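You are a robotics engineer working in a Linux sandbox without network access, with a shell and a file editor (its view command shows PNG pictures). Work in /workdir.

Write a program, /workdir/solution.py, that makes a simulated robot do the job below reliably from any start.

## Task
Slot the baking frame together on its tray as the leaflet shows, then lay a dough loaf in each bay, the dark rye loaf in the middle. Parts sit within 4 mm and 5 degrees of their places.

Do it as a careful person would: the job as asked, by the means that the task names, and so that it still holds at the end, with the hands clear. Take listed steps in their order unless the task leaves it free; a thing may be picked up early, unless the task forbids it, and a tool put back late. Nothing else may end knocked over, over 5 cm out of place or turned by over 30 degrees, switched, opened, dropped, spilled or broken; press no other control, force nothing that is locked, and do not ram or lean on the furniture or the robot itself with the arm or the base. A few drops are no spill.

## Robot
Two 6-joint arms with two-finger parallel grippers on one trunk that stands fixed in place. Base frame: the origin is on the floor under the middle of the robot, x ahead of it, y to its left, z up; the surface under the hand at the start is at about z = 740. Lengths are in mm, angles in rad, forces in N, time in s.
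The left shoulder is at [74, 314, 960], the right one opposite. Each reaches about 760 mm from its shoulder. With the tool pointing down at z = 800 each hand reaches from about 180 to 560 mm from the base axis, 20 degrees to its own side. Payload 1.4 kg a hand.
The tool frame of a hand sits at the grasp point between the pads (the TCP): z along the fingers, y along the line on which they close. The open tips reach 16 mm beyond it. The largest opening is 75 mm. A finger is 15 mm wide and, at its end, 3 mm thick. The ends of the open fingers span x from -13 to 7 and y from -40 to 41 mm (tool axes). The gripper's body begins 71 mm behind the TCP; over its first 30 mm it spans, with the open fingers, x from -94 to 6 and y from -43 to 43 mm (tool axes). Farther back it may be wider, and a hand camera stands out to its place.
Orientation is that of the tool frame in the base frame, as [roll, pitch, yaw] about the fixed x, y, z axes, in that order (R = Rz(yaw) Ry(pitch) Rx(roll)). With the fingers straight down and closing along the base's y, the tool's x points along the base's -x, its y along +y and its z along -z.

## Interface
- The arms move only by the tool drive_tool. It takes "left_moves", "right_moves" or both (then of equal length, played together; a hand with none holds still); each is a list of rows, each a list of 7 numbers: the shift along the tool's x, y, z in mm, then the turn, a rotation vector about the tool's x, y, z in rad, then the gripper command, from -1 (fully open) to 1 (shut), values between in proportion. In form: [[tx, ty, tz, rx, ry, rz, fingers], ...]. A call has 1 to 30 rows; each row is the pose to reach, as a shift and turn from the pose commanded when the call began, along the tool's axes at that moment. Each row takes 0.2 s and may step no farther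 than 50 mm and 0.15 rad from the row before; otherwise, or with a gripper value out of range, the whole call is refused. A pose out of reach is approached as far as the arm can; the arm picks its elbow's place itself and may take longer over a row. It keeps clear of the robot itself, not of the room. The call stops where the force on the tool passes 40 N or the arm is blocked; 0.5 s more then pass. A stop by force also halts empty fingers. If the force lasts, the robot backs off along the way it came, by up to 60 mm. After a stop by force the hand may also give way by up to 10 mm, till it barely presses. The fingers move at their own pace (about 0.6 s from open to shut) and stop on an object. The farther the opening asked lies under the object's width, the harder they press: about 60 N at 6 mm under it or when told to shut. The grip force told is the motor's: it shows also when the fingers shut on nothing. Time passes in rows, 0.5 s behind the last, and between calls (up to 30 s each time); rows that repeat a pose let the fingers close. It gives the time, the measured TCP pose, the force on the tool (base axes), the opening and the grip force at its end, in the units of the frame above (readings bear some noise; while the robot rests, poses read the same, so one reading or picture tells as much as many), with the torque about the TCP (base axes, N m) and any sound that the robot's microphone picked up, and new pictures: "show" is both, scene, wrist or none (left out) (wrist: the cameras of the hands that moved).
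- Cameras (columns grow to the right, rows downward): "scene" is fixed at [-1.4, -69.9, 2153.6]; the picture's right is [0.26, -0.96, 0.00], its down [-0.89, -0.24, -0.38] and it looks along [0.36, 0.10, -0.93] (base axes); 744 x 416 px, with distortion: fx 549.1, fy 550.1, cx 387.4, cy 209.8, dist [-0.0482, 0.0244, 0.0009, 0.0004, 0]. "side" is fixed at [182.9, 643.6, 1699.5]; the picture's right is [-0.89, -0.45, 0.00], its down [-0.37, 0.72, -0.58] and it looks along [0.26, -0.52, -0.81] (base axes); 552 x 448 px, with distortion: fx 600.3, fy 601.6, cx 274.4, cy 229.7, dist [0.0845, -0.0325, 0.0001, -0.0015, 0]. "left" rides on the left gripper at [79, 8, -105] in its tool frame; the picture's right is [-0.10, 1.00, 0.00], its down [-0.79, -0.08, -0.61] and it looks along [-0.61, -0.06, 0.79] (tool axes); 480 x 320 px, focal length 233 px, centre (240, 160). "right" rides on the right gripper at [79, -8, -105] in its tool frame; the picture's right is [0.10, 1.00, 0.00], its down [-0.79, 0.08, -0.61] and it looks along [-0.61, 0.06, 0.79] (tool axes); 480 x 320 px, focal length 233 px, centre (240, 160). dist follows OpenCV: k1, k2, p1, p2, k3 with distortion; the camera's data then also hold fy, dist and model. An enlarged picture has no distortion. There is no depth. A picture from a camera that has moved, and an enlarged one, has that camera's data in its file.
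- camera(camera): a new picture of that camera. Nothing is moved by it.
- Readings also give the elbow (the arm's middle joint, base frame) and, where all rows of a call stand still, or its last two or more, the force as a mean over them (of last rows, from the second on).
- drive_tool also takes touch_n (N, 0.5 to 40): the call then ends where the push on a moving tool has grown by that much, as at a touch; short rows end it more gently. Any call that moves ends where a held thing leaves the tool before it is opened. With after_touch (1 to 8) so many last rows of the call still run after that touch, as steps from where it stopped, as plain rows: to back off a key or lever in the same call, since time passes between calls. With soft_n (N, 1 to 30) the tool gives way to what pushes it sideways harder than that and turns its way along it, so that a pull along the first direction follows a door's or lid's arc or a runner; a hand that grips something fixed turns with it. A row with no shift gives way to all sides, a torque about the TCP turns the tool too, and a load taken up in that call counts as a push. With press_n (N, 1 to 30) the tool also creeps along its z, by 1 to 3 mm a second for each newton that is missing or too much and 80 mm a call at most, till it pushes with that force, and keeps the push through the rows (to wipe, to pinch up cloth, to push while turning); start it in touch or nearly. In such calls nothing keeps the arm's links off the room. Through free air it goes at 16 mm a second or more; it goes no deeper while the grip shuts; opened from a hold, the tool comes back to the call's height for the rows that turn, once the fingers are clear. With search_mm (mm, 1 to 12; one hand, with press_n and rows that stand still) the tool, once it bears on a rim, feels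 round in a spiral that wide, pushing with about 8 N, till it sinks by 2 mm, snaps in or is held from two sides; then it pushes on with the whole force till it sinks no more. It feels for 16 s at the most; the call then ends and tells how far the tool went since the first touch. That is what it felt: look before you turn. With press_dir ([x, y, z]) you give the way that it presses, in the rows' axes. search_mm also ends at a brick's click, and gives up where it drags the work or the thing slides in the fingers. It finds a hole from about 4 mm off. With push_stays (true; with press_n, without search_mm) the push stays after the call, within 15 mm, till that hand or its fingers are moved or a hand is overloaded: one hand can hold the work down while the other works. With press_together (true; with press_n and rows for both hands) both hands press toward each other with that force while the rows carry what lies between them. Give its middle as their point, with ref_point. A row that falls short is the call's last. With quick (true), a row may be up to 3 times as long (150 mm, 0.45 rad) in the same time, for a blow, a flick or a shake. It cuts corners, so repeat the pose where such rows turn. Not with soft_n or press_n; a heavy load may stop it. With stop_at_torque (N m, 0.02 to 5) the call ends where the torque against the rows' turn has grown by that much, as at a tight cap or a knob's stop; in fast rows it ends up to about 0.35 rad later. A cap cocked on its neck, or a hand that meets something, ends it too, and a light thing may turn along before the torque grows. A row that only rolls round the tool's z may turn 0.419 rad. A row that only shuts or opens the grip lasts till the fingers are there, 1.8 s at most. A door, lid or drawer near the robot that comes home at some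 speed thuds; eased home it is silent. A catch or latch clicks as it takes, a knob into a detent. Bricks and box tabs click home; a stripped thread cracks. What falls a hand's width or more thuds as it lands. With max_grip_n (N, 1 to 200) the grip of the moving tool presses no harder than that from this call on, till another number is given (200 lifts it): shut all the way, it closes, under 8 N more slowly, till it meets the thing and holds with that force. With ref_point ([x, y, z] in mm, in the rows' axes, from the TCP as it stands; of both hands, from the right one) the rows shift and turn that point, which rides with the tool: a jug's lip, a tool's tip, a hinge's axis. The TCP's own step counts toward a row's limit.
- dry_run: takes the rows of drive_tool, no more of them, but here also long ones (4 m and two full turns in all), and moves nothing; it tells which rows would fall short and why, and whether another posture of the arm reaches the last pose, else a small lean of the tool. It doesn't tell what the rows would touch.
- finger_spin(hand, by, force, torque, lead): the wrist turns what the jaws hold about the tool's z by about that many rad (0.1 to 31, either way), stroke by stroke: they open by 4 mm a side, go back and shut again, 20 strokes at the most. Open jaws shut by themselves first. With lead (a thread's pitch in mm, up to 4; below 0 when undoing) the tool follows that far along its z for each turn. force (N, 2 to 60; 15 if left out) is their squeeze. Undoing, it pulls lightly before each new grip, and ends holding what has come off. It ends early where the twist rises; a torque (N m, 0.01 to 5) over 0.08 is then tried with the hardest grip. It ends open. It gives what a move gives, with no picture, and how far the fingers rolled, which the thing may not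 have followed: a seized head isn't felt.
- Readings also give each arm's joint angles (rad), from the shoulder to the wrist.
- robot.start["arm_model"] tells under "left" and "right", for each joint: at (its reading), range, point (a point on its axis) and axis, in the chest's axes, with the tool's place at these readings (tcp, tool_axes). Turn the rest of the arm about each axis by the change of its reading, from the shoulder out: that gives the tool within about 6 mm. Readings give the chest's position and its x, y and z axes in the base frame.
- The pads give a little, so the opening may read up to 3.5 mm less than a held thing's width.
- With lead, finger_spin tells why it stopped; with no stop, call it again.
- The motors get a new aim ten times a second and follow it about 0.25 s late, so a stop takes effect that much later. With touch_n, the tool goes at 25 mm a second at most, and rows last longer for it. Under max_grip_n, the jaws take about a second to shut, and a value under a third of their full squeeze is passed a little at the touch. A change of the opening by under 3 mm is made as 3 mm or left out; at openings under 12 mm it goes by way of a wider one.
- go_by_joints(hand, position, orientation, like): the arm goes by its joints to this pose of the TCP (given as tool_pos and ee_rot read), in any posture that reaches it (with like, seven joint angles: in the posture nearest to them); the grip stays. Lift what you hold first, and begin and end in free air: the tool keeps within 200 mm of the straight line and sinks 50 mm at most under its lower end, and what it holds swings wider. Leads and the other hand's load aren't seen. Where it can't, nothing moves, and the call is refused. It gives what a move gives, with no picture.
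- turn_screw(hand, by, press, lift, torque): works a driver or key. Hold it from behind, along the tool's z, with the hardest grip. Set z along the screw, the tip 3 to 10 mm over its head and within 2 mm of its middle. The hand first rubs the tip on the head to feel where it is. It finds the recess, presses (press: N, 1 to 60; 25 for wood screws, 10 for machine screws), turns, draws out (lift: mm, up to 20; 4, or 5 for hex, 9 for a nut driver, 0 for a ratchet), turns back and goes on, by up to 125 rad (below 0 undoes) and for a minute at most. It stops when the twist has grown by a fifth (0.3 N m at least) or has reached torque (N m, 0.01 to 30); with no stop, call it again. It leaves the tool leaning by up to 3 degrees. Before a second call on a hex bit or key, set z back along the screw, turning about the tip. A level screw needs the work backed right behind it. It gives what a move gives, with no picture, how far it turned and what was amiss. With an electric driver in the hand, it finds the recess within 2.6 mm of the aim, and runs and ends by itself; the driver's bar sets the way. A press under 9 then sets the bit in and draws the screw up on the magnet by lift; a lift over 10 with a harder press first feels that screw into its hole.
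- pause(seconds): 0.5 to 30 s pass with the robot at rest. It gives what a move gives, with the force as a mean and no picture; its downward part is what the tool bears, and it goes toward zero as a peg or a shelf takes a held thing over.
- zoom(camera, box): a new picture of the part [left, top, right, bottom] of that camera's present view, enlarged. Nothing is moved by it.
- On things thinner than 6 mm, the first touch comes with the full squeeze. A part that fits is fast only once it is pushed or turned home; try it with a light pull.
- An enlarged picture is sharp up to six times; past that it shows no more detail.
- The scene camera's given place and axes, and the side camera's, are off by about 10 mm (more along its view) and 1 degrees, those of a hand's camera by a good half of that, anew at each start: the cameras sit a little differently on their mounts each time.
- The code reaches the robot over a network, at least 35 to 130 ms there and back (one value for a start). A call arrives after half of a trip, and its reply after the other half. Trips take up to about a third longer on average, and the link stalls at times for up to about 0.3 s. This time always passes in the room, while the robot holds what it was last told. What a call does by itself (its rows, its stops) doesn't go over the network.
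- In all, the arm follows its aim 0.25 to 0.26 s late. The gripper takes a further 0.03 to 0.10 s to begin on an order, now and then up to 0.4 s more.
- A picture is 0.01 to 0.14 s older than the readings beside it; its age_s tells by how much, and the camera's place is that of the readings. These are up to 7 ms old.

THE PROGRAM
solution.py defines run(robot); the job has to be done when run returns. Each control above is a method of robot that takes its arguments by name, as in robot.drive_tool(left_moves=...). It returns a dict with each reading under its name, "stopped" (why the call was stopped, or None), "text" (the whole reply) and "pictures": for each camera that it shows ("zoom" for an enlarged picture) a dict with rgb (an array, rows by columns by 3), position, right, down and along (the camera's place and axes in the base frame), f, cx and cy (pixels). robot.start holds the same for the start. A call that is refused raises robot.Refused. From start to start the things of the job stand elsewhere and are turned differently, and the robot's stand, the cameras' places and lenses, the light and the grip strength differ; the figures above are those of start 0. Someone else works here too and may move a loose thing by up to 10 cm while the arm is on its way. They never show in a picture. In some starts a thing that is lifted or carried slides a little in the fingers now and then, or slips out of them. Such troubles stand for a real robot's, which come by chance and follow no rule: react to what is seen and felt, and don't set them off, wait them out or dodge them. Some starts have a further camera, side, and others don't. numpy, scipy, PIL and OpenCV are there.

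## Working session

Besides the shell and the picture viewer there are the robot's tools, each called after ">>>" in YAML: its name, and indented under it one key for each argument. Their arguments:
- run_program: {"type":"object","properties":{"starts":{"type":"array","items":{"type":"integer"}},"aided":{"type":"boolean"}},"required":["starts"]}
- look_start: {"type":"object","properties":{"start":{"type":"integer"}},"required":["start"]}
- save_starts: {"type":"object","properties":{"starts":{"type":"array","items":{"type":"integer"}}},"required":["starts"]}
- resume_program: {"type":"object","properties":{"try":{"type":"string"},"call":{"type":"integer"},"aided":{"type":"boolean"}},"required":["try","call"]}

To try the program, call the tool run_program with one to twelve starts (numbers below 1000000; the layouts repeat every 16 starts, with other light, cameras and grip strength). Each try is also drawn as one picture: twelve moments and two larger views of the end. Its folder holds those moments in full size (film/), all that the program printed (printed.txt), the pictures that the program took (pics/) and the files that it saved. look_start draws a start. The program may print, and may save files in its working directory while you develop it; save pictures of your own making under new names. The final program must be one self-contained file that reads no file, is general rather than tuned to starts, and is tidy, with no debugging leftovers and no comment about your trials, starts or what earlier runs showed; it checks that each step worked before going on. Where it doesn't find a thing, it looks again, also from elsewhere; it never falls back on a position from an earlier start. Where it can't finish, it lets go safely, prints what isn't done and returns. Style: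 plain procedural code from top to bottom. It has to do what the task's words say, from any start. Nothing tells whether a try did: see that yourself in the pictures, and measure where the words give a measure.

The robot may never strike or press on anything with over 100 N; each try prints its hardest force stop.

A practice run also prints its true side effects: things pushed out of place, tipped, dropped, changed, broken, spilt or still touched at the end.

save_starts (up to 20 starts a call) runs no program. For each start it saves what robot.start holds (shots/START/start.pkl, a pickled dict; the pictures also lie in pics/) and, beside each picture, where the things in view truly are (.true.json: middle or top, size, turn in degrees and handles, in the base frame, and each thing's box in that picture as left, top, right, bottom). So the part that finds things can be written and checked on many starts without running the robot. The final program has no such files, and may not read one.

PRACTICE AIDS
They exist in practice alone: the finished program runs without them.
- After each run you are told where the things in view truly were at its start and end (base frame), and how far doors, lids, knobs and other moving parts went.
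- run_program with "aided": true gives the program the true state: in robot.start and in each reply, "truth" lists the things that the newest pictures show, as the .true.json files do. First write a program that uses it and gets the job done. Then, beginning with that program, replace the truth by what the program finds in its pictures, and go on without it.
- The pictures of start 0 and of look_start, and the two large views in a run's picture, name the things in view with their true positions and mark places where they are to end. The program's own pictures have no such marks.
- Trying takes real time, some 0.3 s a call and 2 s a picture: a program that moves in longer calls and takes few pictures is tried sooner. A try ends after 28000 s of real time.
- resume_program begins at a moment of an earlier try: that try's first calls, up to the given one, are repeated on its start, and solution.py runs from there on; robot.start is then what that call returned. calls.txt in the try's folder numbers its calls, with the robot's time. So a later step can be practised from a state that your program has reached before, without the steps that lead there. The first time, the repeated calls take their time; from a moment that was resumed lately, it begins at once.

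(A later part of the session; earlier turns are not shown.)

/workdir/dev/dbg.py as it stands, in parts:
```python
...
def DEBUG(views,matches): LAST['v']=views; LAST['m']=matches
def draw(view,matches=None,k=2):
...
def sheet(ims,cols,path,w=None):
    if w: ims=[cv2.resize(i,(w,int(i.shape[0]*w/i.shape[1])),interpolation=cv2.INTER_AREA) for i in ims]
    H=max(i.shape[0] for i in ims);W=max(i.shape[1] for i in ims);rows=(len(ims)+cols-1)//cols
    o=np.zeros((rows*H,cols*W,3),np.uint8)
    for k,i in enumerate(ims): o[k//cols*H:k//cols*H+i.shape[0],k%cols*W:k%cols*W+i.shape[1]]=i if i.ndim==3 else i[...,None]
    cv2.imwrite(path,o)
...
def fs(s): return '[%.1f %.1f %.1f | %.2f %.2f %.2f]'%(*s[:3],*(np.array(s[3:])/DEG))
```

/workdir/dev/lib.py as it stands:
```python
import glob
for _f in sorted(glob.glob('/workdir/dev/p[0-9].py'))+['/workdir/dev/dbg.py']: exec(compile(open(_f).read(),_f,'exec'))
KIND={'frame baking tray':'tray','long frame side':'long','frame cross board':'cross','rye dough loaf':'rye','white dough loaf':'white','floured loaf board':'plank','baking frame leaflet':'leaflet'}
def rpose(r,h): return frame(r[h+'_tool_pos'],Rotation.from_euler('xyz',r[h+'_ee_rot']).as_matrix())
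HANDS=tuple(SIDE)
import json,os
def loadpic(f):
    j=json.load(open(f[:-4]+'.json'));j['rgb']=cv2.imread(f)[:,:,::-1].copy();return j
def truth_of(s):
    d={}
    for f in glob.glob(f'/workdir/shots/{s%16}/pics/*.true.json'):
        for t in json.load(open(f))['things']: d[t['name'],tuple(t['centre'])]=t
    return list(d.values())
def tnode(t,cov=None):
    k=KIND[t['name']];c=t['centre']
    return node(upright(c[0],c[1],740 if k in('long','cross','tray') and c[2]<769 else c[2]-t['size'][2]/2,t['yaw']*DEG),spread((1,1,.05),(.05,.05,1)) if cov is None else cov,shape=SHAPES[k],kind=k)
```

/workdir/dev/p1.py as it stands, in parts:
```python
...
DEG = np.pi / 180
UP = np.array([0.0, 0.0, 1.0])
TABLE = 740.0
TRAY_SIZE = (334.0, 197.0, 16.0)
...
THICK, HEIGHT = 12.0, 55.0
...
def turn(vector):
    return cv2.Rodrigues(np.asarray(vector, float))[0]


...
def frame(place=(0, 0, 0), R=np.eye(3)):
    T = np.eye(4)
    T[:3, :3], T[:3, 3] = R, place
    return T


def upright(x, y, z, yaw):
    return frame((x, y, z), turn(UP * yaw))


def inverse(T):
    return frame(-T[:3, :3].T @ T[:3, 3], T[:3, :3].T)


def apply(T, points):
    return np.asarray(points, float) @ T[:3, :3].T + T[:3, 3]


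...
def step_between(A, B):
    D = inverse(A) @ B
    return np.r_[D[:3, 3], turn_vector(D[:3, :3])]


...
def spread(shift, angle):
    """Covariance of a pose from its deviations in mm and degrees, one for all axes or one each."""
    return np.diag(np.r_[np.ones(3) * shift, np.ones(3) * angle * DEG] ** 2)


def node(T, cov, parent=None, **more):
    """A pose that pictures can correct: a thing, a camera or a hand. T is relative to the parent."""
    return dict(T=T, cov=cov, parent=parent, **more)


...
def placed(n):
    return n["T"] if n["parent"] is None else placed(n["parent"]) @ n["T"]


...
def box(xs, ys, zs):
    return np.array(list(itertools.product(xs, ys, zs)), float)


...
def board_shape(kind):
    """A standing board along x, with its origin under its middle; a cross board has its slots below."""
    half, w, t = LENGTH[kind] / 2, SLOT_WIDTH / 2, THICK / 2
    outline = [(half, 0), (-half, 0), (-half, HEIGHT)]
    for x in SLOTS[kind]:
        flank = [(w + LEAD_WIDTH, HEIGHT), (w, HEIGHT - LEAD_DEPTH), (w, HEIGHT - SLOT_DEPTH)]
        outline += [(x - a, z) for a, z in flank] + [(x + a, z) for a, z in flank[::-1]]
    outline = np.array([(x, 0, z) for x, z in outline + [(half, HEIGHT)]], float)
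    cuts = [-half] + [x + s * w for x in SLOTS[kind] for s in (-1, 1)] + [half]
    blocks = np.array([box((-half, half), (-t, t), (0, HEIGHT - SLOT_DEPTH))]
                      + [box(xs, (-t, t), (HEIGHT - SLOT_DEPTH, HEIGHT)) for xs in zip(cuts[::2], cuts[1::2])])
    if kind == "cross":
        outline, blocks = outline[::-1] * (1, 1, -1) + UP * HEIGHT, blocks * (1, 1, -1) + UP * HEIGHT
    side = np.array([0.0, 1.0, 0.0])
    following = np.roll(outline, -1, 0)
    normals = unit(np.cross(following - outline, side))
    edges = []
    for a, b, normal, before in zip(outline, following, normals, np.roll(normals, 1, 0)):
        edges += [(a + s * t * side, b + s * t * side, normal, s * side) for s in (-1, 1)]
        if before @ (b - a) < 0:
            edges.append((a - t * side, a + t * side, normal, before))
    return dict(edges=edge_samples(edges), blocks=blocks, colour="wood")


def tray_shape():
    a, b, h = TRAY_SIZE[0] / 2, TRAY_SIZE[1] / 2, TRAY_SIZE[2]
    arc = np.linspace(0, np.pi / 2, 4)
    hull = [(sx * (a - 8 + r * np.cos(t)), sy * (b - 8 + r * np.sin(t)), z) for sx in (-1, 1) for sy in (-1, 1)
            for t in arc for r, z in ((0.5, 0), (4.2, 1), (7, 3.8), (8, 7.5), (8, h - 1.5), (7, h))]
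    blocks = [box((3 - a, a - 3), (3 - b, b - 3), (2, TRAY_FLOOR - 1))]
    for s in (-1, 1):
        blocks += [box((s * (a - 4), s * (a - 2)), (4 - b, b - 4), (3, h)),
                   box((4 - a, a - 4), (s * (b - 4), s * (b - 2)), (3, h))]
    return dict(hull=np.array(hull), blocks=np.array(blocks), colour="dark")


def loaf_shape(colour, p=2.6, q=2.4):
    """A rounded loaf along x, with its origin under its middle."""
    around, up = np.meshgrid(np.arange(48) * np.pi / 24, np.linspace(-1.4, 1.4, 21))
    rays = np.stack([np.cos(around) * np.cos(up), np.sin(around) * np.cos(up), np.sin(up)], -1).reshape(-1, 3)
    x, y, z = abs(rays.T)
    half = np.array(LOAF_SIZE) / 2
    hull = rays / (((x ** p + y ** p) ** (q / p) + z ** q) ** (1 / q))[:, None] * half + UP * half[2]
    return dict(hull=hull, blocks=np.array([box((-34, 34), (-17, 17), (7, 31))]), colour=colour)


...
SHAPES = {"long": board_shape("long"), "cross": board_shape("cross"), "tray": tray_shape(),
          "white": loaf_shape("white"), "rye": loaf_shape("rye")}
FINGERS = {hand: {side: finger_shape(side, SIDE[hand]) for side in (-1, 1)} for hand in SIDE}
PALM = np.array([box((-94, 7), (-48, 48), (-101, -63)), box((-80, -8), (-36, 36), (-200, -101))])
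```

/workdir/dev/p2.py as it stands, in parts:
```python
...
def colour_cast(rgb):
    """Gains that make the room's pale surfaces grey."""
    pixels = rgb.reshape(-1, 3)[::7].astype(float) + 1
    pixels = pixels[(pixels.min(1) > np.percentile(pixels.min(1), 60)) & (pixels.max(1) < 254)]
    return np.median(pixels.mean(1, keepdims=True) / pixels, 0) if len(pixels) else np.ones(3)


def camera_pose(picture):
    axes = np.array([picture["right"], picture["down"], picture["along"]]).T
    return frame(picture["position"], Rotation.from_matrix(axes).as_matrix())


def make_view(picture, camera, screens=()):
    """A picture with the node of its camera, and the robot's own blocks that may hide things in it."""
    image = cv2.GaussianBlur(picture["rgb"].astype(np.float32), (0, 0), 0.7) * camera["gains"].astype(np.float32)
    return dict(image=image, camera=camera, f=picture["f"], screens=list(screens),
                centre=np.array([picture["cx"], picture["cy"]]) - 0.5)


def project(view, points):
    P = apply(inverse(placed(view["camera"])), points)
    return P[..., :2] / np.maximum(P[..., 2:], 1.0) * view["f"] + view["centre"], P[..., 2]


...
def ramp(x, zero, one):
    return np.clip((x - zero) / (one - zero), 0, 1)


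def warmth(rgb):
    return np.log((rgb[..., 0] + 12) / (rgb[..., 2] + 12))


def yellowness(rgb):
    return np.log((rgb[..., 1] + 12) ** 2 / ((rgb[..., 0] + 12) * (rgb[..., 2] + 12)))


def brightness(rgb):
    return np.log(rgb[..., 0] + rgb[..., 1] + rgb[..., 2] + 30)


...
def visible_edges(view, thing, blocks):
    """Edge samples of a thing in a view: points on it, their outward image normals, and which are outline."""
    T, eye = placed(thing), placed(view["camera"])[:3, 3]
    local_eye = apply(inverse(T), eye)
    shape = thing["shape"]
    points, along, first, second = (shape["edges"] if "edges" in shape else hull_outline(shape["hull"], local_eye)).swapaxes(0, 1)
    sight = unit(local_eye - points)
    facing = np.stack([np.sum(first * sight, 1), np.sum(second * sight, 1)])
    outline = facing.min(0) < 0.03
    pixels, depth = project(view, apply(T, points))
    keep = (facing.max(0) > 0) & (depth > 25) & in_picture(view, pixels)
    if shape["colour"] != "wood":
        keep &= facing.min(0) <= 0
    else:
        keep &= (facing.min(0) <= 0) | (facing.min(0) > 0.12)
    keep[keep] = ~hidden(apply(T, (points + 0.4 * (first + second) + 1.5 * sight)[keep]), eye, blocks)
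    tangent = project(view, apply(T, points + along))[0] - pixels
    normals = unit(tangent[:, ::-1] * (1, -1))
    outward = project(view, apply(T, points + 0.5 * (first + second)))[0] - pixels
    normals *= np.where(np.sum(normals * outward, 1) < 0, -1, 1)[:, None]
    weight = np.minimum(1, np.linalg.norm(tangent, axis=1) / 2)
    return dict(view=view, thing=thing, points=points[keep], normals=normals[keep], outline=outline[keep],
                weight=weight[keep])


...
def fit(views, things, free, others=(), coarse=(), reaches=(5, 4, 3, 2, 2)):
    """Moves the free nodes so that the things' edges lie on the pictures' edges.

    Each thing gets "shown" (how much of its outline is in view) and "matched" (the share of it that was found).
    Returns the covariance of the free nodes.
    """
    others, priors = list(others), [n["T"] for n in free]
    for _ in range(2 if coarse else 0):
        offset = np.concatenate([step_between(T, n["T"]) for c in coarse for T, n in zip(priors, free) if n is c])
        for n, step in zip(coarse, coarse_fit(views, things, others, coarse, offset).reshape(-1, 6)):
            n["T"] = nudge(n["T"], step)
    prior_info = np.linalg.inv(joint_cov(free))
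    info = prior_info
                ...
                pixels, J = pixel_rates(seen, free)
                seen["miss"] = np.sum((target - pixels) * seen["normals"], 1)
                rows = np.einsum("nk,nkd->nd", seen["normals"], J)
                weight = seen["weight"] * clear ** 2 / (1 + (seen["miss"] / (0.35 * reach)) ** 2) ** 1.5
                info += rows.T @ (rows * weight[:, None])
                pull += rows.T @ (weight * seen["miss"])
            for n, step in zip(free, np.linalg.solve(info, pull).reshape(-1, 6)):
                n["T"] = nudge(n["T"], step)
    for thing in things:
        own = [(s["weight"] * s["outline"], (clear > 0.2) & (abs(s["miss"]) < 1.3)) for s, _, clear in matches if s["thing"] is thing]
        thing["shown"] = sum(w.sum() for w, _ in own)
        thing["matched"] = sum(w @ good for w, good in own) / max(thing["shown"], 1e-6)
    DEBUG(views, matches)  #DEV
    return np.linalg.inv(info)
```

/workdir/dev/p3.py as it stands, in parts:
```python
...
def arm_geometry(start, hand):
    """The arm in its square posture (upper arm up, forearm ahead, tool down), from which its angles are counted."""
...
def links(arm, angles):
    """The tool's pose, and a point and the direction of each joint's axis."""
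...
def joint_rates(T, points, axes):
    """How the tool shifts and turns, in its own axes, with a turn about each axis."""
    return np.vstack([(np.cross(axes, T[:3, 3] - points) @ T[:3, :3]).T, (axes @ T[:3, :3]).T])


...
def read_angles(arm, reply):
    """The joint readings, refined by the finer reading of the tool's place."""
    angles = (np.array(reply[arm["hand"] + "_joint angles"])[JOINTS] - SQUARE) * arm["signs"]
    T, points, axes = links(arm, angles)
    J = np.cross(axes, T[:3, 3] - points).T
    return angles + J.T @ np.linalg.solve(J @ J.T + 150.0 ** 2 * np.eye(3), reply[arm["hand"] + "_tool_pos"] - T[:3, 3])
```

View /workdir/v/a.png

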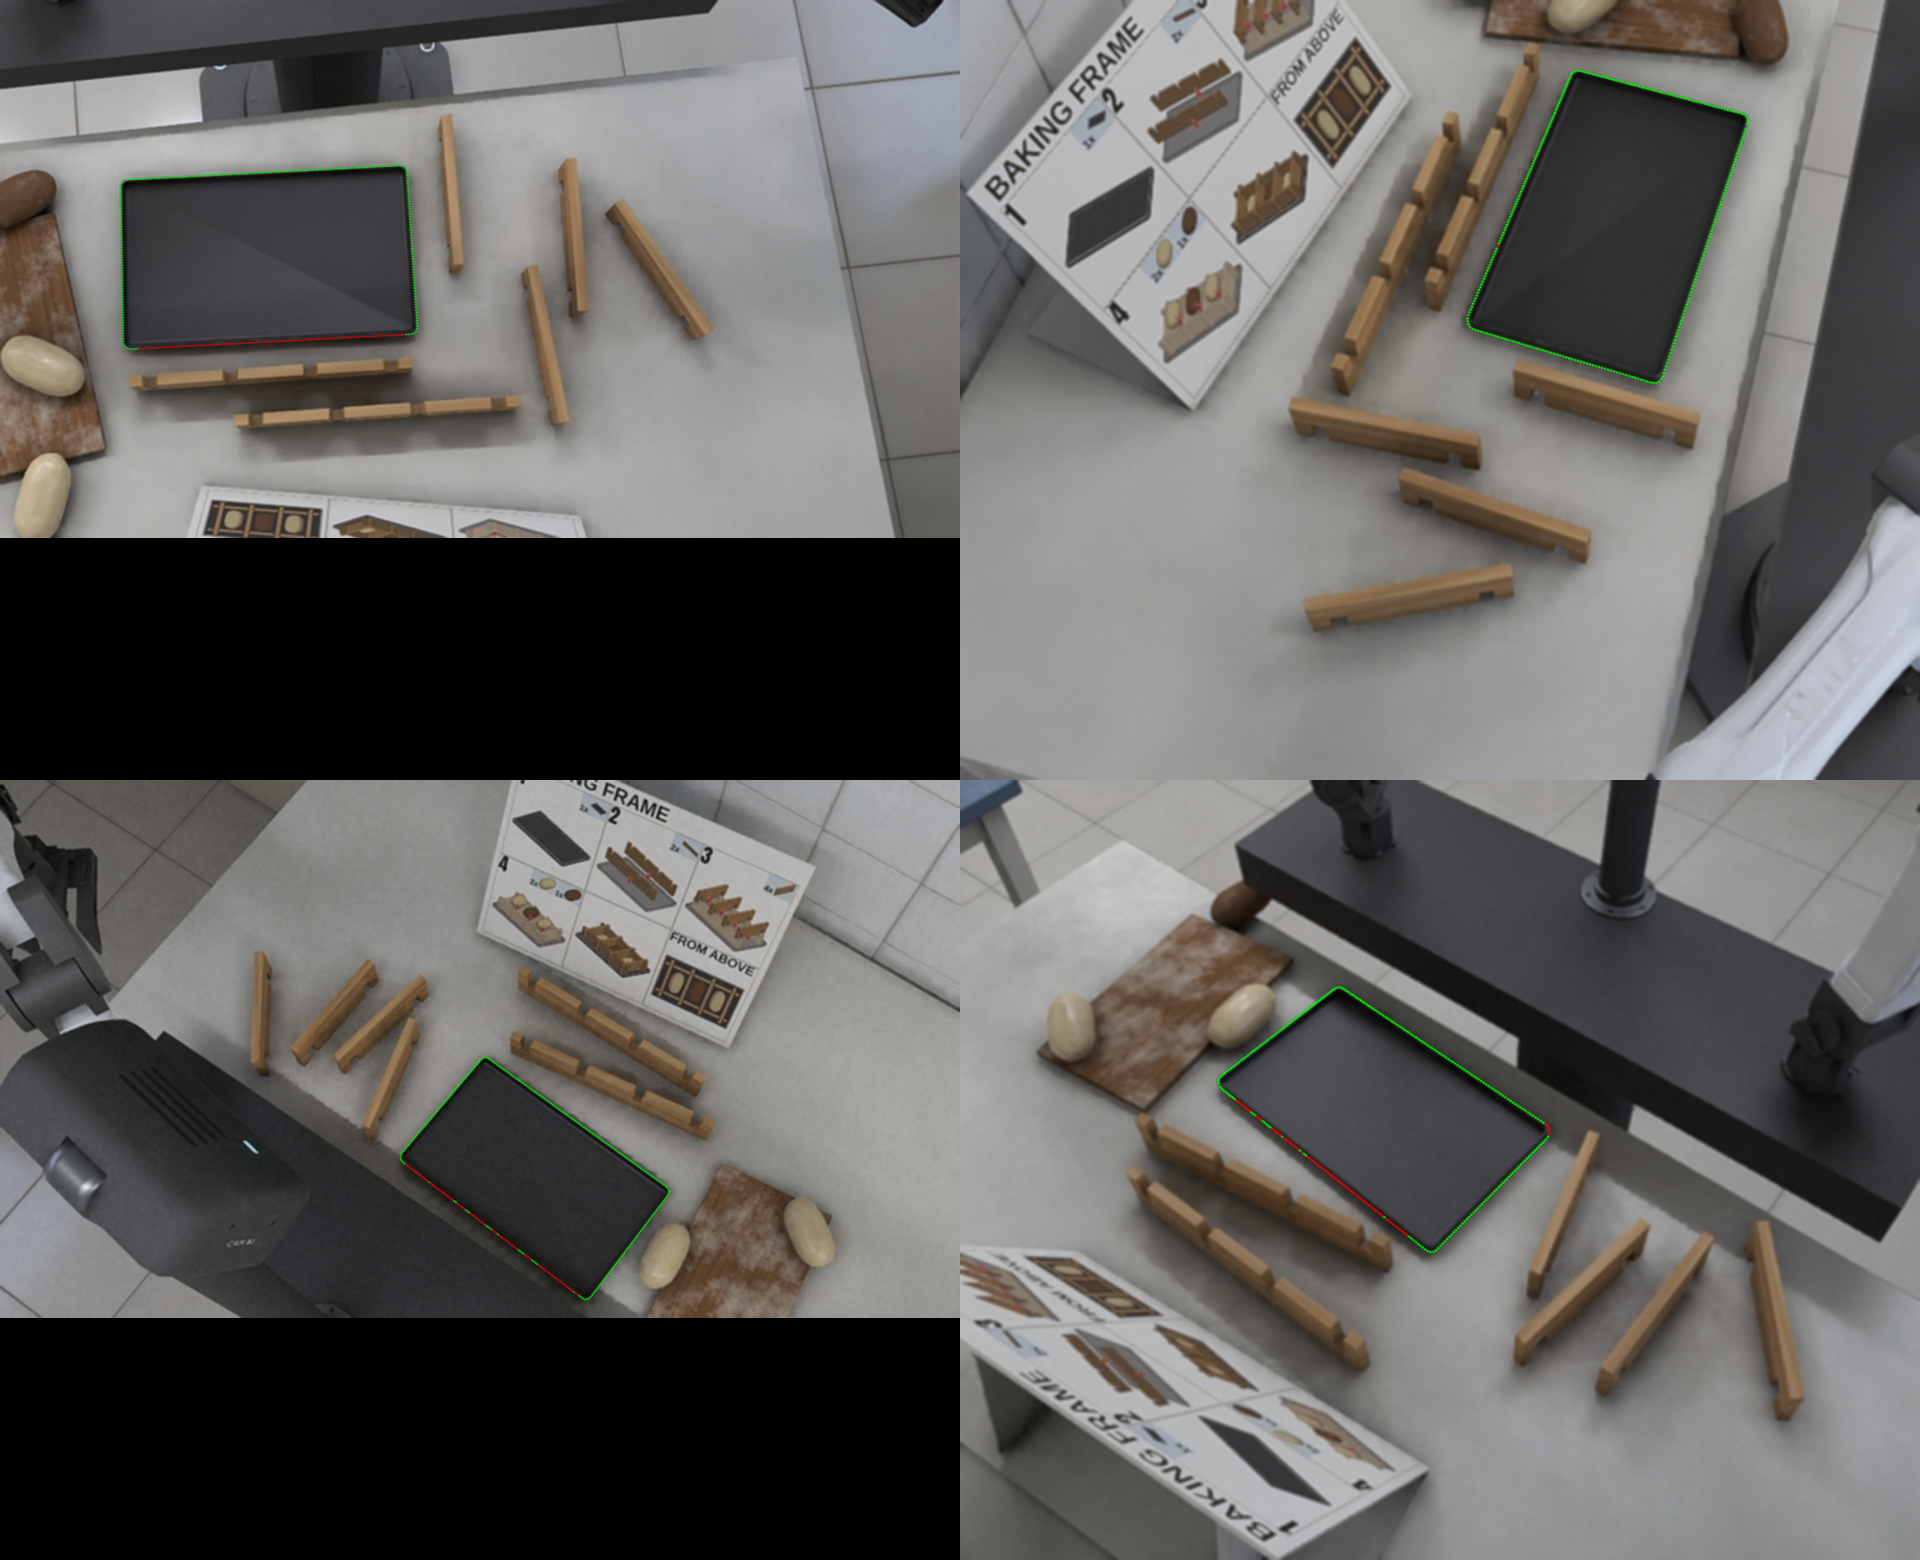

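```bash
cd /workdir && sed -i 's/p=2.6, q=2.4/p=2.6, q=2.5/' dev/p1.py && cat > dev/a9.py <<'E'
exec(open('dev/lib.py').read())
out=[];ims=[]
def fingers(h,hand,w): return [node(frame((0,s*w/2,0)),None,hand,shape=FINGERS[h][s]) for s in(-1,1)]
for s in(4,25,5003):
    L=pickle.load(open(f'runs/008_start{s}/log.pkl','rb'));st=L[0]['r'];tr=truth_of(s)
    P=[e['r']['pictures']['zoom'] for e in L if 'cam' in e]
    cams=[node(camera_pose(P[i]),spread((8,8,15),.7),gains=colour_cast(P[i]['rgb'])) for i in(0,3)]
    V=[make_view(p,cams[i//3]) for i,p in enumerate(P)]
    B=[tnode(t) for t in tr if KIND[t['name']] in('long','cross','tray')];Lo=[tnode(t,spread(2,(2,t['tilt']+1,2))) for t in tr if 'dough' in t['name']]
    for i in(0,1): fit(V[3*i:3*i+2],B,[cams[i]],coarse=[cams[i]])
    fit(V,B+Lo,cams+B+Lo)
    for h in HANDS:
        arm=arm_geometry(st,h);p=st['pictures'][h];hand=node(links(arm,read_angles(arm,st))[0],spread(12,2.5))
        cam=node(inverse(hand['T'])@camera_pose(p),spread((4,4,8),.35),hand,gains=colour_cast(p['rgb']))
        E=[e for e in L if e.get('h')==h]
        fit([make_view(p,cam),make_view(E[0]['r']['pictures'][h],cam)],fingers(h,hand,75),[cam],coarse=[cam])
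        for e in E[1:]:
            q=read_angles(arm,e['r']);T0=hand['T']=links(arm,q)[0];F=fingers(h,hand,e['r'][h+'_grip_width'])+[node(np.eye(4),None,hand,shape=dict(blocks=PALM[:1]))]
            v=make_view(e['r']['pictures'][h],cam);t=time.time();C=fit([v],B+Lo,[hand],others=F,coarse=[hand])
            m=sum(b['matched']*b['shown'] for b in B)/sum(b['shown'] for b in B)
            if m<.6: print(s,h,fs(step_between(T0,hand['T'])),fs(np.sqrt(np.diag(C))),'%.2f %.1fs'%(m,time.time()-t));ims.append(draw(v,k=1))
            out.append(dict(s=s,h=h,q=q,T=hand['T'],C=C,m=m,dir=e['dir'],arm=arm))
pickle.dump(out,open('v/poses.pkl','wb'));print(len(out),np.percentile([o['m'] for o in out],(10,50,90)))
sheet(ims[:9],3,'v/a.png')
E
time python dev/a9.py
```

```text
54 [0.88 0.96 0.99]Traceback (most recent call last):
  File "/workdir/dev/a9.py", line 24, in <module>
    sheet(ims[:9],3,'v/a.png')
    ~~~~~^^^^^^^^^^^^^^^^^^^^^
  File "/workdir/dev/dbg.py", line 16, in sheet
    H=max(i.shape[0] for i in ims);W=max(i.shape[1] for i in ims);rows=(len(ims)+cols-1)//cols
ValueError: max() iterable argument is empty

real	0m23.373s
user	0m36.838s
sys	0m0.211s
```

```bash
cd /workdir && cat > dev/a10.py <<'E'
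exec(open('dev/lib.py').read())
from scipy.optimize import minimize
O=pickle.load(open('v/poses.pkl','rb'))
def feats(o):
    arm=o['arm'];T,P,A=links(arm,o['q']);J=joint_rates(T,P,A)
    masses=[(1,1.0,(P[1]+P[2])/2),(2,1.0,(P[2]+P[3])/2),(3,.4,P[4]),(5,.9,apply(T,(-35,0,-110)))]
    g=np.array([sum(m*np.cross(c-P[j],-UP)@A[j] for k,m,c in masses if k>=j) for j in range(6)])*9.81e-3
    Rt=T[:3,:3].T
    return dict(bs=np.vstack([Rt,0*Rt])*5,bt=joint_rates(T,np.tile([420,0,740],(3,1)),np.eye(3))*.01,off=J*.02,flex=J*g*.005,flexall=(J@g)[:,None]*.005,flexw=(J*g)[:,3:]*.01,gain=J*(o['q']-[0,.7,-.3,-.4,0,0])*.01,lash=J*o['dir']*.003,lashall=(J@o['dir'])[:,None]*.003,ts=np.eye(6)[:,:3]*2,tt=np.eye(6)[:,3:]*.01),step_between(T,o['T']),J
G={}
for o in O: G.setdefault((o['s'],o['h']),[]).append((*feats(o),o['C']))
names=list(G[4,'left'][0][0])
from scipy.linalg import block_diag
def K(g,x):
    F=np.vstack([np.hstack([f[n]*np.exp(a) for n,a in zip(names,x)]) for f,_,_,_ in g])
    return F@F.T+block_diag(*[C+spread(np.exp(x[-3]),.3*np.exp(x[-2]))+J@J.T*(.003*np.exp(x[-1]))**2 for _,_,J,C in g]),np.concatenate([e[1] for e in g]),F
def nll(x):
    t=0
    for g in G.values():
        k,y,_=K(g,x);t+=y@np.linalg.solve(k,y)+np.linalg.slogdet(k)[1]
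    return t/2+.02*x@x
x=minimize(nll,np.zeros(len(names)+3)).x;print(dict(zip(names+['ns','na','nj'],np.exp(x).round(2).tolist())))
R=[]
for key,g in G.items():
    k,y,F=K(g,x);print(key,fs(y.reshape(-1,6).mean(0)),fs(y.reshape(-1,6).std(0)));w=F.T@np.linalg.solve(k,y);print('   flexall,lashall',w[18],w[34])
    for i in range(len(g)):
        m=np.arange(len(y))//6==i;R.append(y[m]-k[m][:,~m]@np.linalg.solve(k[~m][:,~m],y[~m]))
print('loo',fs(np.sqrt(np.mean(np.square(R),0))),'meas',fs(np.sqrt(np.mean([np.diag(o['C']) for o in O],0))))
E
OMP_NUM_THREADS=1 python dev/a10.py
```

```text
{'bs': 0.85, 'bt': 0.96, 'off': 0.84, 'flex': 0.1, 'flexall': 0.18, 'flexw': 1.3, 'gain': 0.04, 'lash': 0.11, 'lashall': 0.47, 'ts': 0.38, 'tt': 0.33, 'ns': 0.4, 'na': 0.15, 'nj': 0.37}
(4, 'left') [2.8 1.0 0.4 | -0.09 0.69 -0.71] [2.2 1.6 1.6 | 0.53 0.43 0.22]
   flexall,lashall 0.7759450513966684 -1.5058527840180456
(4, 'right') [-0.6 1.7 -2.1 | 1.02 -0.43 -1.75] [1.6 1.8 1.4 | 0.83 0.70 0.23]
   flexall,lashall 0.6224319000499745 -0.6078139548805244
(25, 'left') [0.2 -0.6 -4.6 | -1.05 -2.55 -0.95] [1.5 1.4 1.8 | 1.28 0.73 0.44]
   flexall,lashall 0.9544624058302243 -0.3500834851829894
(25, 'right') [1.2 0.0 -0.6 | 1.05 -0.39 -1.21] [0.8 1.4 0.9 | 0.55 0.64 0.17]
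   flexall,lashall 0.49930781058973217 -1.0706083905115684
(5003, 'left') [0.3 -4.7 -3.2 | 1.52 -1.84 1.16] [5.5 2.9 1.7 | 2.13 1.23 0.57]
   flexall,lashall 0.9887925891204925 -0.9512939452015065
(5003, 'right') [0.9 0.5 -0.2 | 0.55 -0.42 0.89] [1.2 1.5 1.5 | 0.37 0.35 0.19]
   flexall,lashall 0.33947844707284236 -0.8514346469251055
loo [1.0 1.2 0.8 | 0.23 0.23 0.17] meas [0.5 0.5 0.4 | 0.14 0.15 0.07]
```

```bash
cd /workdir
cat > dev/a6.py <<'E'
exec(open('dev/lib.py').read())
for s in range(16):
    o=''
    for t in truth_of(s):
        k=KIND[t['name']];c=t['centre']
        if k in('white','rye'):
            d=np.array(c[:2])-(60,-300);a=(t['yaw']-np.arctan2(d[1],d[0])/DEG+90)%180-90;o+=' %s r%.0f a%.0f z%.0f t%.0f|'%(k[0],np.hypot(*d),a,c[2]-759,t['tilt'])
        if k in('tray','long','leaflet'): o+=' %s(%.0f,%.0f,%.0f)'%(k[:2],c[0],c[1],(t['yaw']+180)%180-90)
    print(s,o)
E
python dev/a6.py
```

```text
0  tr(451,9,-5) lo(605,35,-2) lo(651,74,2) r r331 a87 z12 t0| w r483 a-42 z12 t0| w r643 a-32 z0 t0|
1  tr(383,-108,-3) lo(520,-115,-3) lo(574,-4,-2) r r242 a-46 z6 t16| w r428 a69 z12 t0| w r571 a-13 z6 t10|
2  tr(434,6,3) lo(586,-40,-6) lo(665,-44,13) r r351 a56 z12 t0| w r470 a89 z12 t0| w r652 a-46 z0 t0|
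3  tr(378,-137,8) lo(543,-104,3) lo(610,-64,8) r r313 a-15 z8 t18| w r372 a88 z12 t0| w r541 a-25 z9 t16|
4  tr(310,-40,-4) lo(450,12,-2) lo(488,128,1) r r247 a53 z7 t26| w r297 a-77 z12 t0| w r409 a-35 z12 t0| le(640,24,3)
5  tr(415,-20,2) lo(549,-43,3) lo(629,-21,-5) r r227 a-48 z12 t0| w r319 a-44 z12 t0| w r478 a64 z12 t0|
6  tr(464,-71,0) lo(609,-122,-1) lo(647,-77,-1) r r354 a-41 z12 t0| w r428 a-60 z12 t0| w r582 a-67 z0 t0|
7  tr(373,-34,9) lo(548,-29,1) lo(592,8,0) r r286 a85 z6 t13| w r434 a-84 z12 t0| w r542 a-63 z12 t0|
8  tr(410,50,0) lo(549,40,1) lo(584,86,-1) r r255 a42 z0 t0| w r416 a52 z12 t0| w r516 a-51 z12 t0|
9  tr(492,57,-11) lo(659,72,0) lo(704,71,-2) r r379 a44 z12 t0| w r610 a-3 z12 t0| w r620 a19 z12 t0|
10  tr(369,-30,2) lo(499,-71,0) lo(539,-8,4) r r226 a-37 z12 t0| w r360 a18 z12 t0| w r446 a-59 z12 t0| le(713,-117,-13)
11  tr(307,-78,-3) lo(473,-95,9) lo(543,-47,1) r r179 a57 z0 t6| w r249 a4 z7 t24| w r411 a74 z12 t0|
12  tr(478,-84,-7) lo(646,-115,-5) lo(690,-92,0) r r377 a-52 z6 t24| w r398 a-71 z12 t0| w r637 a79 z8 t19|
13  tr(314,-106,3) lo(473,-71,-7) lo(580,-114,10) r r249 a26 z7 t10| w r170 a-70 z0 t0| w r485 a-22 z12 t0|
14  tr(424,68,8) lo(594,77,-3) lo(671,54,9) r r314 a-63 z12 t0| w r394 a83 z12 t0| w r555 a48 z7 t14|
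15  tr(430,-109,-17) lo(597,-112,0) lo(649,-72,-4) r r268 a-74 z0 t0| w r526 a-56 z12 t0| w r635 a-8 z0 t0|
```

```bash
cd /workdir && python - <<'E'
s=open('dev/p2.py').read()
a=s.index('    for thing in things:\n        own =');b=s.index('    DEBUG(views')
s=s[:a]+'''    for item in things + views:
        item.update(shown=0.0, found=0.0, matched=0.0)
    for seen, _, clear in matches:
        thing, weight = seen["thing"], seen["weight"] * seen["outline"] * seen["worth"]
        found = weight @ ((clear > 0.2) & (abs(seen["miss"]) < 1.5))
        thing["matched"] = max(thing["matched"], found / (weight.sum() + 5))
        for item in (thing, seen["view"]):
            item.update(shown=item["shown"] + weight.sum(), found=item["found"] + found)
'''+s[b:]
s=s.replace('''    weight = np.minimum(1, np.linalg.norm(tangent, axis=1) / 2)
    return dict(view=view, thing=thing, points=points[keep], normals=normals[keep], outline=outline[keep],
                weight=weight[keep])''','''    weight = np.minimum(1, np.linalg.norm(tangent, axis=1) / 2) * shape.get("trust", 1)
    worth = 3 - 2 * abs(along[:, 0]) if shape["colour"] == "wood" else np.full(len(points), 2)
    return dict(view=view, thing=thing, points=points[keep], normals=normals[keep], outline=outline[keep],
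                weight=weight[keep], worth=worth[keep])''')
s=s.replace('''    Each thing gets "shown" (how much of its outline is in view) and "matched" (the share of it that was found).
''','''    Things and views get "shown" and "found": how much outline should be seen, and how much of it was.
    A thing's "matched" is the share that was found in its best view.
''')
open('dev/p2.py','w').write(s)
s=open('dev/p1.py').read()
s=s.replace('blocks=np.array(blocks), colour="dark")\n\n\ndef loaf','blocks=np.array(blocks), colour="dark", size=np.array(TRAY_SIZE), trust=0.4)\n\n\ndef loaf')
s=s.replace('colour="wood")','colour="wood", size=np.array([2 * half, THICK, HEIGHT]))')
s=s.replace('colour=colour)','colour=colour, size=2 * half)')
open('dev/p1.py','w').write(s)
E
cat > dev/p5.py <<'E'


# ---------------------------------------------------------------- finding things

CELL = 2.5
GRID = np.stack(np.meshgrid(np.arange(60, 860, CELL), np.arange(-680, 680, CELL), indexing="ij"), -1)
UNSEEN = 0.4


def is_loaf(thing):
    return thing["kind"] in ("white", "rye")


def corners(thing, T=None):
    a, b, h = thing["shape"]["size"]
    return apply(placed(thing) if T is None else T, box((-a / 2, a / 2), (-b / 2, b / 2), (0, h)))


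def middle(thing):
    return corners(thing).mean(0)


def distance_to(thing, points):
    """Distance of points from the thing's box; below zero inside it."""
    half = thing["shape"]["size"] / 2
    beyond = abs(apply(inverse(placed(thing)), points) - UP * half[2]) - half
    return np.linalg.norm(np.maximum(beyond, 0), axis=-1) + np.minimum(beyond.max(-1), 0)


def resting_cov(thing, shift, angle, lift=0.1, tilt=0.1):
    """How unsure the pose of a resting thing is: along the table and about the upright, and out of that."""
    R = np.kron(np.eye(2), placed(thing)[:3, :3])
    return R.T @ spread((shift, shift, lift), (tilt, tilt, angle)) @ R


def evidence_for(view, colour, known):
    """From 0 to 1, how much each pixel looks like that colour; UNSEEN behind the robot and the known things."""
    image = cv2.GaussianBlur(view["image"], (0, 0), 0.8)
    warm, yellow, light = warmth(image), yellowness(image), brightness(image)
    light = light - np.percentile(light, 75)
    evidence = {"wood": ramp(warm, 0.25, 0.42) * ramp(yellow, 0.01, 0.05),
                "white": ramp(yellow, 0.03, 0.07) * ramp(warm, 0.48, 0.38),
                "rye": ramp(warm, 0.22, 0.38) * ramp(yellow, 0.03, -0.02) * ramp(light, -0.1, -0.45),
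                "dark": ramp(light, -0.3, -0.7) * ramp(warm, 0.25, 0.1),
                "table": ramp(light, -0.7, -0.5) * ramp(warm, 0.22, 0.14)}[colour].astype(np.float32)
    for block in view["screens"] + [corners(t) for t in known if t["kind"] != "tray"]:
        pixels, depth = project(view, block)
        if depth.min() > 10:
            cv2.fillConvexPoly(evidence, cv2.convexHull(np.round(pixels).astype(np.int32)), UNSEEN)
    return evidence


def from_above(view, image, z):
    """The picture as a map of the level z."""
    pixels, depth = project(view, np.dstack([GRID, np.full(GRID.shape[:2], z)]))
    pixels[depth < 25] = -9
    return cv2.remap(image, pixels.astype(np.float32), None, cv2.INTER_LINEAR, borderValue=UNSEEN)


def guesses(view, kind, roll, known, count):
    """Scored poses at which the footprint of such a thing, rolled about its length, fits the picture."""
    shape = SHAPES[kind]
    rolled = frame(R=turn((roll, 0, 0))) @ frame(-UP * shape["size"][2] / 2)
    a, b, h = abs(rolled[:3, :3] @ shape["size"]) / 2
    loaf = kind in ("white", "rye")
    centre = TABLE + h + (PLANK_HEIGHT / 2 if loaf else 0)
    evidence = evidence_for(view, shape["colour"], known)
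    footprint = np.min([from_above(view, evidence, centre + s * h * (0.4 if loaf else 0.9)) for s in (-1, 1)], 0)
    steps = np.arange(-int((a + b + 14) / CELL), int((a + b + 14) / CELL) + 1) * CELL
    x, y = np.meshgrid(steps, steps, indexing="ij")
    yaws = np.arange(0, np.pi, 0.2 if loaf else 4 / a)
    scores = []
    for yaw in yaws:
        u, v = abs(x * np.cos(yaw) + y * np.sin(yaw)), abs(y * np.cos(yaw) - x * np.sin(yaw))
        inside, near, far = (((u / (a + d)) ** 2.6 + (v / (b + d)) ** 2.6 < 1) if loaf else (u < a + d) & (v < b + d)
                             for d in (0, 2, 12))
        sides, ends = far & ~near & (u < 0.9 * a), far & ~near & (u > a) & (v < b)
        kernel = inside / inside.sum() - 0.35 * sides / sides.sum() - 0.25 * ends / ends.sum()
        scores.append(cv2.filter2D(footprint, -1, kernel.astype(np.float32)))
    best, which = np.max(scores, 0), np.argmax(scores, 0)
    peaks = np.argwhere((best >= cv2.dilate(best, np.ones((9, 9)))) & (best > 0.33))
    peaks = sorted(map(tuple, peaks), key=lambda p: -best[p])[:count]
    return [(best[p], upright(*GRID[p], centre, yaws[which[p]]) @ rolled) for p in peaks]


def overlaps(thing, others):
    length = thing["shape"]["size"][0]
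    spine = middle(thing) + np.outer(np.linspace(-0.45, 0.45, 20) * length, placed(thing)[:3, 0])
    return any(np.mean(distance_to(other, spine) < 2) > 0.35 for other in others if "tray" not in (other["kind"], thing["kind"]))


def detect(views, kind, known, rolls=(0,)):
    """The best thing of that kind that the views show apart from the known things, or None."""
    best = None
    tried = []
    ranked = [(score, T, view) for view in views for roll in rolls for score, T in guesses(view, kind, roll, known, 5)]
    for score, T, view in sorted(ranked, key=lambda g: -g[0])[:10]:
        thing = node(T, None, kind=kind, shape=SHAPES[kind])
        loose = (5, 9) if is_loaf(thing) else (6, 5) if abs(T[2, 2]) < 0.5 else (0.1, 0.1)
        thing["cov"] = resting_cov(thing, 4, 7 if is_loaf(thing) else 2, *loose)
        fit([view], [thing], [thing], known, coarse=[thing])
        thing["merit"] = thing["matched"] + score
        if thing["matched"] > 0.45 and not overlaps(thing, known) and (best is None or thing["merit"] > best["merit"]):
            best = thing
        CAND.append(thing)  #DEV
        if best and best["merit"] > score + 0.85:
            break
    return best if best and best["merit"] > 1.1 else None
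E
sed -i 's/^PLANK_SIZE = .*/PLANK_HEIGHT = 12.0/' dev/p1.py; echo "CAND=[]" >> dev/dbg.py
cat > dev/a11.py <<'E'
exec(open('dev/lib.py').read())
for d in sorted(glob.glob('runs/008_*')):
    z=sorted(glob.glob(d+'/pics/*zoom.png'));s=int(d[14:]);P=[loadpic(f) for f in z];tr=[t for t in truth_of(s) if KIND[t['name']] in SHAPES]
    for c in(0,3):
        cam=node(camera_pose(P[c]),spread((8,8,15),.7),gains=colour_cast(P[c]['rgb']));V=[make_view(p,cam) for p in P[c:c+3]]
        fit(V[:2],[tnode(t) for t in tr if 'dough' not in t['name']],[cam],coarse=[cam])
        known=[];o='';t0=time.time()
        for k in ['tray']+['long']*3+['cross']*5+['white']*3+['rye']*2:
            CAND.clear();t=detect(V[1:],k,known)
            if t:
                e=min(np.linalg.norm(middle(t)[:2]-u['centre'][:2]) for u in tr if KIND[u['name']]==k)
                if e<12: known.append(t)
                o+=' %s%d/%d'%(k[0],100*t['matched'],100*(t['merit']-t['matched']))+('!%d'%e if e>5 else '')
            else: o+=' -%d'%(100*max([c['merit'] for c in CAND]+[0]))
        print(s,len(known),o,'%.0fs'%(time.time()-t0),flush=True)
E
OMP_NUM_THREADS=1 python dev/a11.py
```

```text
1 10  t66/87 l88/77 l91/70 -91 c91/73 c90/70 c92/68 c92/68 -132 w91/90 w91/88 -124 r75/74 -94 17s
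1 10  t93/87 l93/83 l89/81 -129 c92/72 c92/71 c92/66 c92/65 -132 w92/88 w85/84 -0 r71/74 -79 15s
11 9  t80/76 l92/83 l92/78 -87 c88/79 c91/77 c90/77 c91/73 -129 w91/92 w91/92 -125 -94 -94 15s
11 4  -73 l93/87 l94/84 -131 -110 -110 -110 -110 -110 w90/91 -0 -0 r88/71!9 -83 16s
12 10  t86/88 l89/81 l77/85 -100 c85/79 c85/74 c89/71 c90/67 -129 w91/92 w89/88 -0 r83/75 -93 16s
12 9  t94/97 l94/80 l87/71 -88 c93/77 c87/70 c94/67 -129 -129 w89/85 w87/79 -0 r84/80 -91 15s
18 10  t88/96 l90/78 l91/78 -90 c89/78 c90/77 c91/74 c91/69 -130 w89/82!6 w90/81 -0 r62/70 -94 15s
18 9  t93/95 l94/86 l92/85 -132 c92/65 c92/65 c90/64 c92/54 -130 w91/84!10 w90/80 -0 r55/65!40 r55/65!40 15s
25 9  t91/95 l94/74 l83/68 -84 c92/77 c90/72 c93/67 c93/61 -132 w91/81 w89/75 -0 r47/69!36 r47/69!36 16s
25 10  t93/94 l94/77 l86/73 -66 c90/70 c93/68 c91/57 c88/35 -128 w91/89 w89/85 -0 r62/73 -96 16s
29 10  t65/76 l81/77 l92/63 -87 c91/74 c92/70 c92/67 c92/65 -131 w92/81 w91/81 -0 r76/72 -86 16s
29 9  t68/78!6 l89/85 l92/84 -128 c95/76 c94/76 c94/76 c94/76 -133 w90/91 w81/75!15 w81/75!15 r87/84!5 -90 16s
3 10  t93/96 l92/75 l93/73 -102 c90/76 c88/75 c91/72 c91/65 -131 w91/91 w87/81 -0 r78/81 -95 16s
3 9  t84/89 l91/67 l89/65 -85 c94/63 c70/71 c92/48 -129 -129 w88/89 w90/86 -0 r88/69 -81 17s
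31 10  t91/90 l92/87 l72/84 -132 c89/71 c90/67 c89/66 c90/62 -129 w90/91 w90/91 -0 r87/71 -97 16s
31 10  t94/95 l92/87 l86/76 -130 c92/66 c93/63 c89/60 c93/59 -132 w90/83 w87/83!11 -0 r90/71!8 -76 16s
4 8  t67/78 l93/71 l84/61 -79 c93/74 c92/71 c87/67 -77 -77 w90/90 w91/84 -0 r65/68!29 r65/68!29 17s
4 9  t68/77 l91/67 l84/61 -91 c90/64 c85/48 c65/62 -126 -126 w92/92 w90/86 -125 r86/68 -106 17s
5003 9  t71/77 l92/78 l90/75 -105 c90/79 c91/78 c89/77 c91/74 -131 w87/91 w90/90 -121 -104 -104 16s
5003 10  t67/68 l80/76 l94/72 -132 c92/62 c92/38 c81/43 c87/35 -130 w87/77 w88/60 -0 r59/50!9 -106 15s
6 10  t92/90 l93/75 l85/78 -104 c89/79 c90/78 c90/74 c90/71 -129 w89/95 w87/95 -124 r65/67 -104 16s
6 9  t95/92 l94/78 l87/73 -79 c95/72 c66/78 c93/48 -130 -130 w92/87 w53/82!10 -0 r59/67 -77 15s
8 10  t93/92 l91/68 l81/64 l85/43!338 c89/80 c87/77 c86/67 c89/65 -128 w90/88 w86/85 -0 r90/78 -93 15s
8 10  t93/91 l94/75 l85/60 -127 c93/72 c93/71 c76/76 c89/46 -130 w89/92 w92/90 -0 r90/80 -87 16s
```

```bash
cd /workdir && cat > dev/a6.py <<'E'
exec(open('dev/lib.py').read())
rows=[[],[],[],[]]
for s,c in((18,5),(18,2),(25,2),(25,5),(4,2),(6,2),(6,5)):
    z=sorted(glob.glob(f'runs/008_start{s}/pics/*zoom.png'));p=loadpic(z[c]);t=[t for t in truth_of(s) if 'rye' in t['name']][0]
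    v=make_view(p,node(camera_pose(p),None,gains=colour_cast(loadpic(z[c-2])['rgb'])));u,d=project(v,np.array(t['centre']));r=int(110*v['f']/d)
    im=cv2.GaussianBlur(v['image'],(0,0),.8)
    for k,a in enumerate((v['image'][:,:,::-1],evidence_for(v,'rye',[])*255,128+yellowness(im)*1200,warmth(im)*350)):
        a=np.ascontiguousarray(np.clip(a,0,255).astype(np.uint8));rows[k].append(cv2.resize(cv2.getRectSubPix(a,(2*r,2*r),tuple(u)),(200,200)))
sheet(sum(rows,[]),7,'v/a.png')
E
python dev/a6.py
```

```text
(no output)
```

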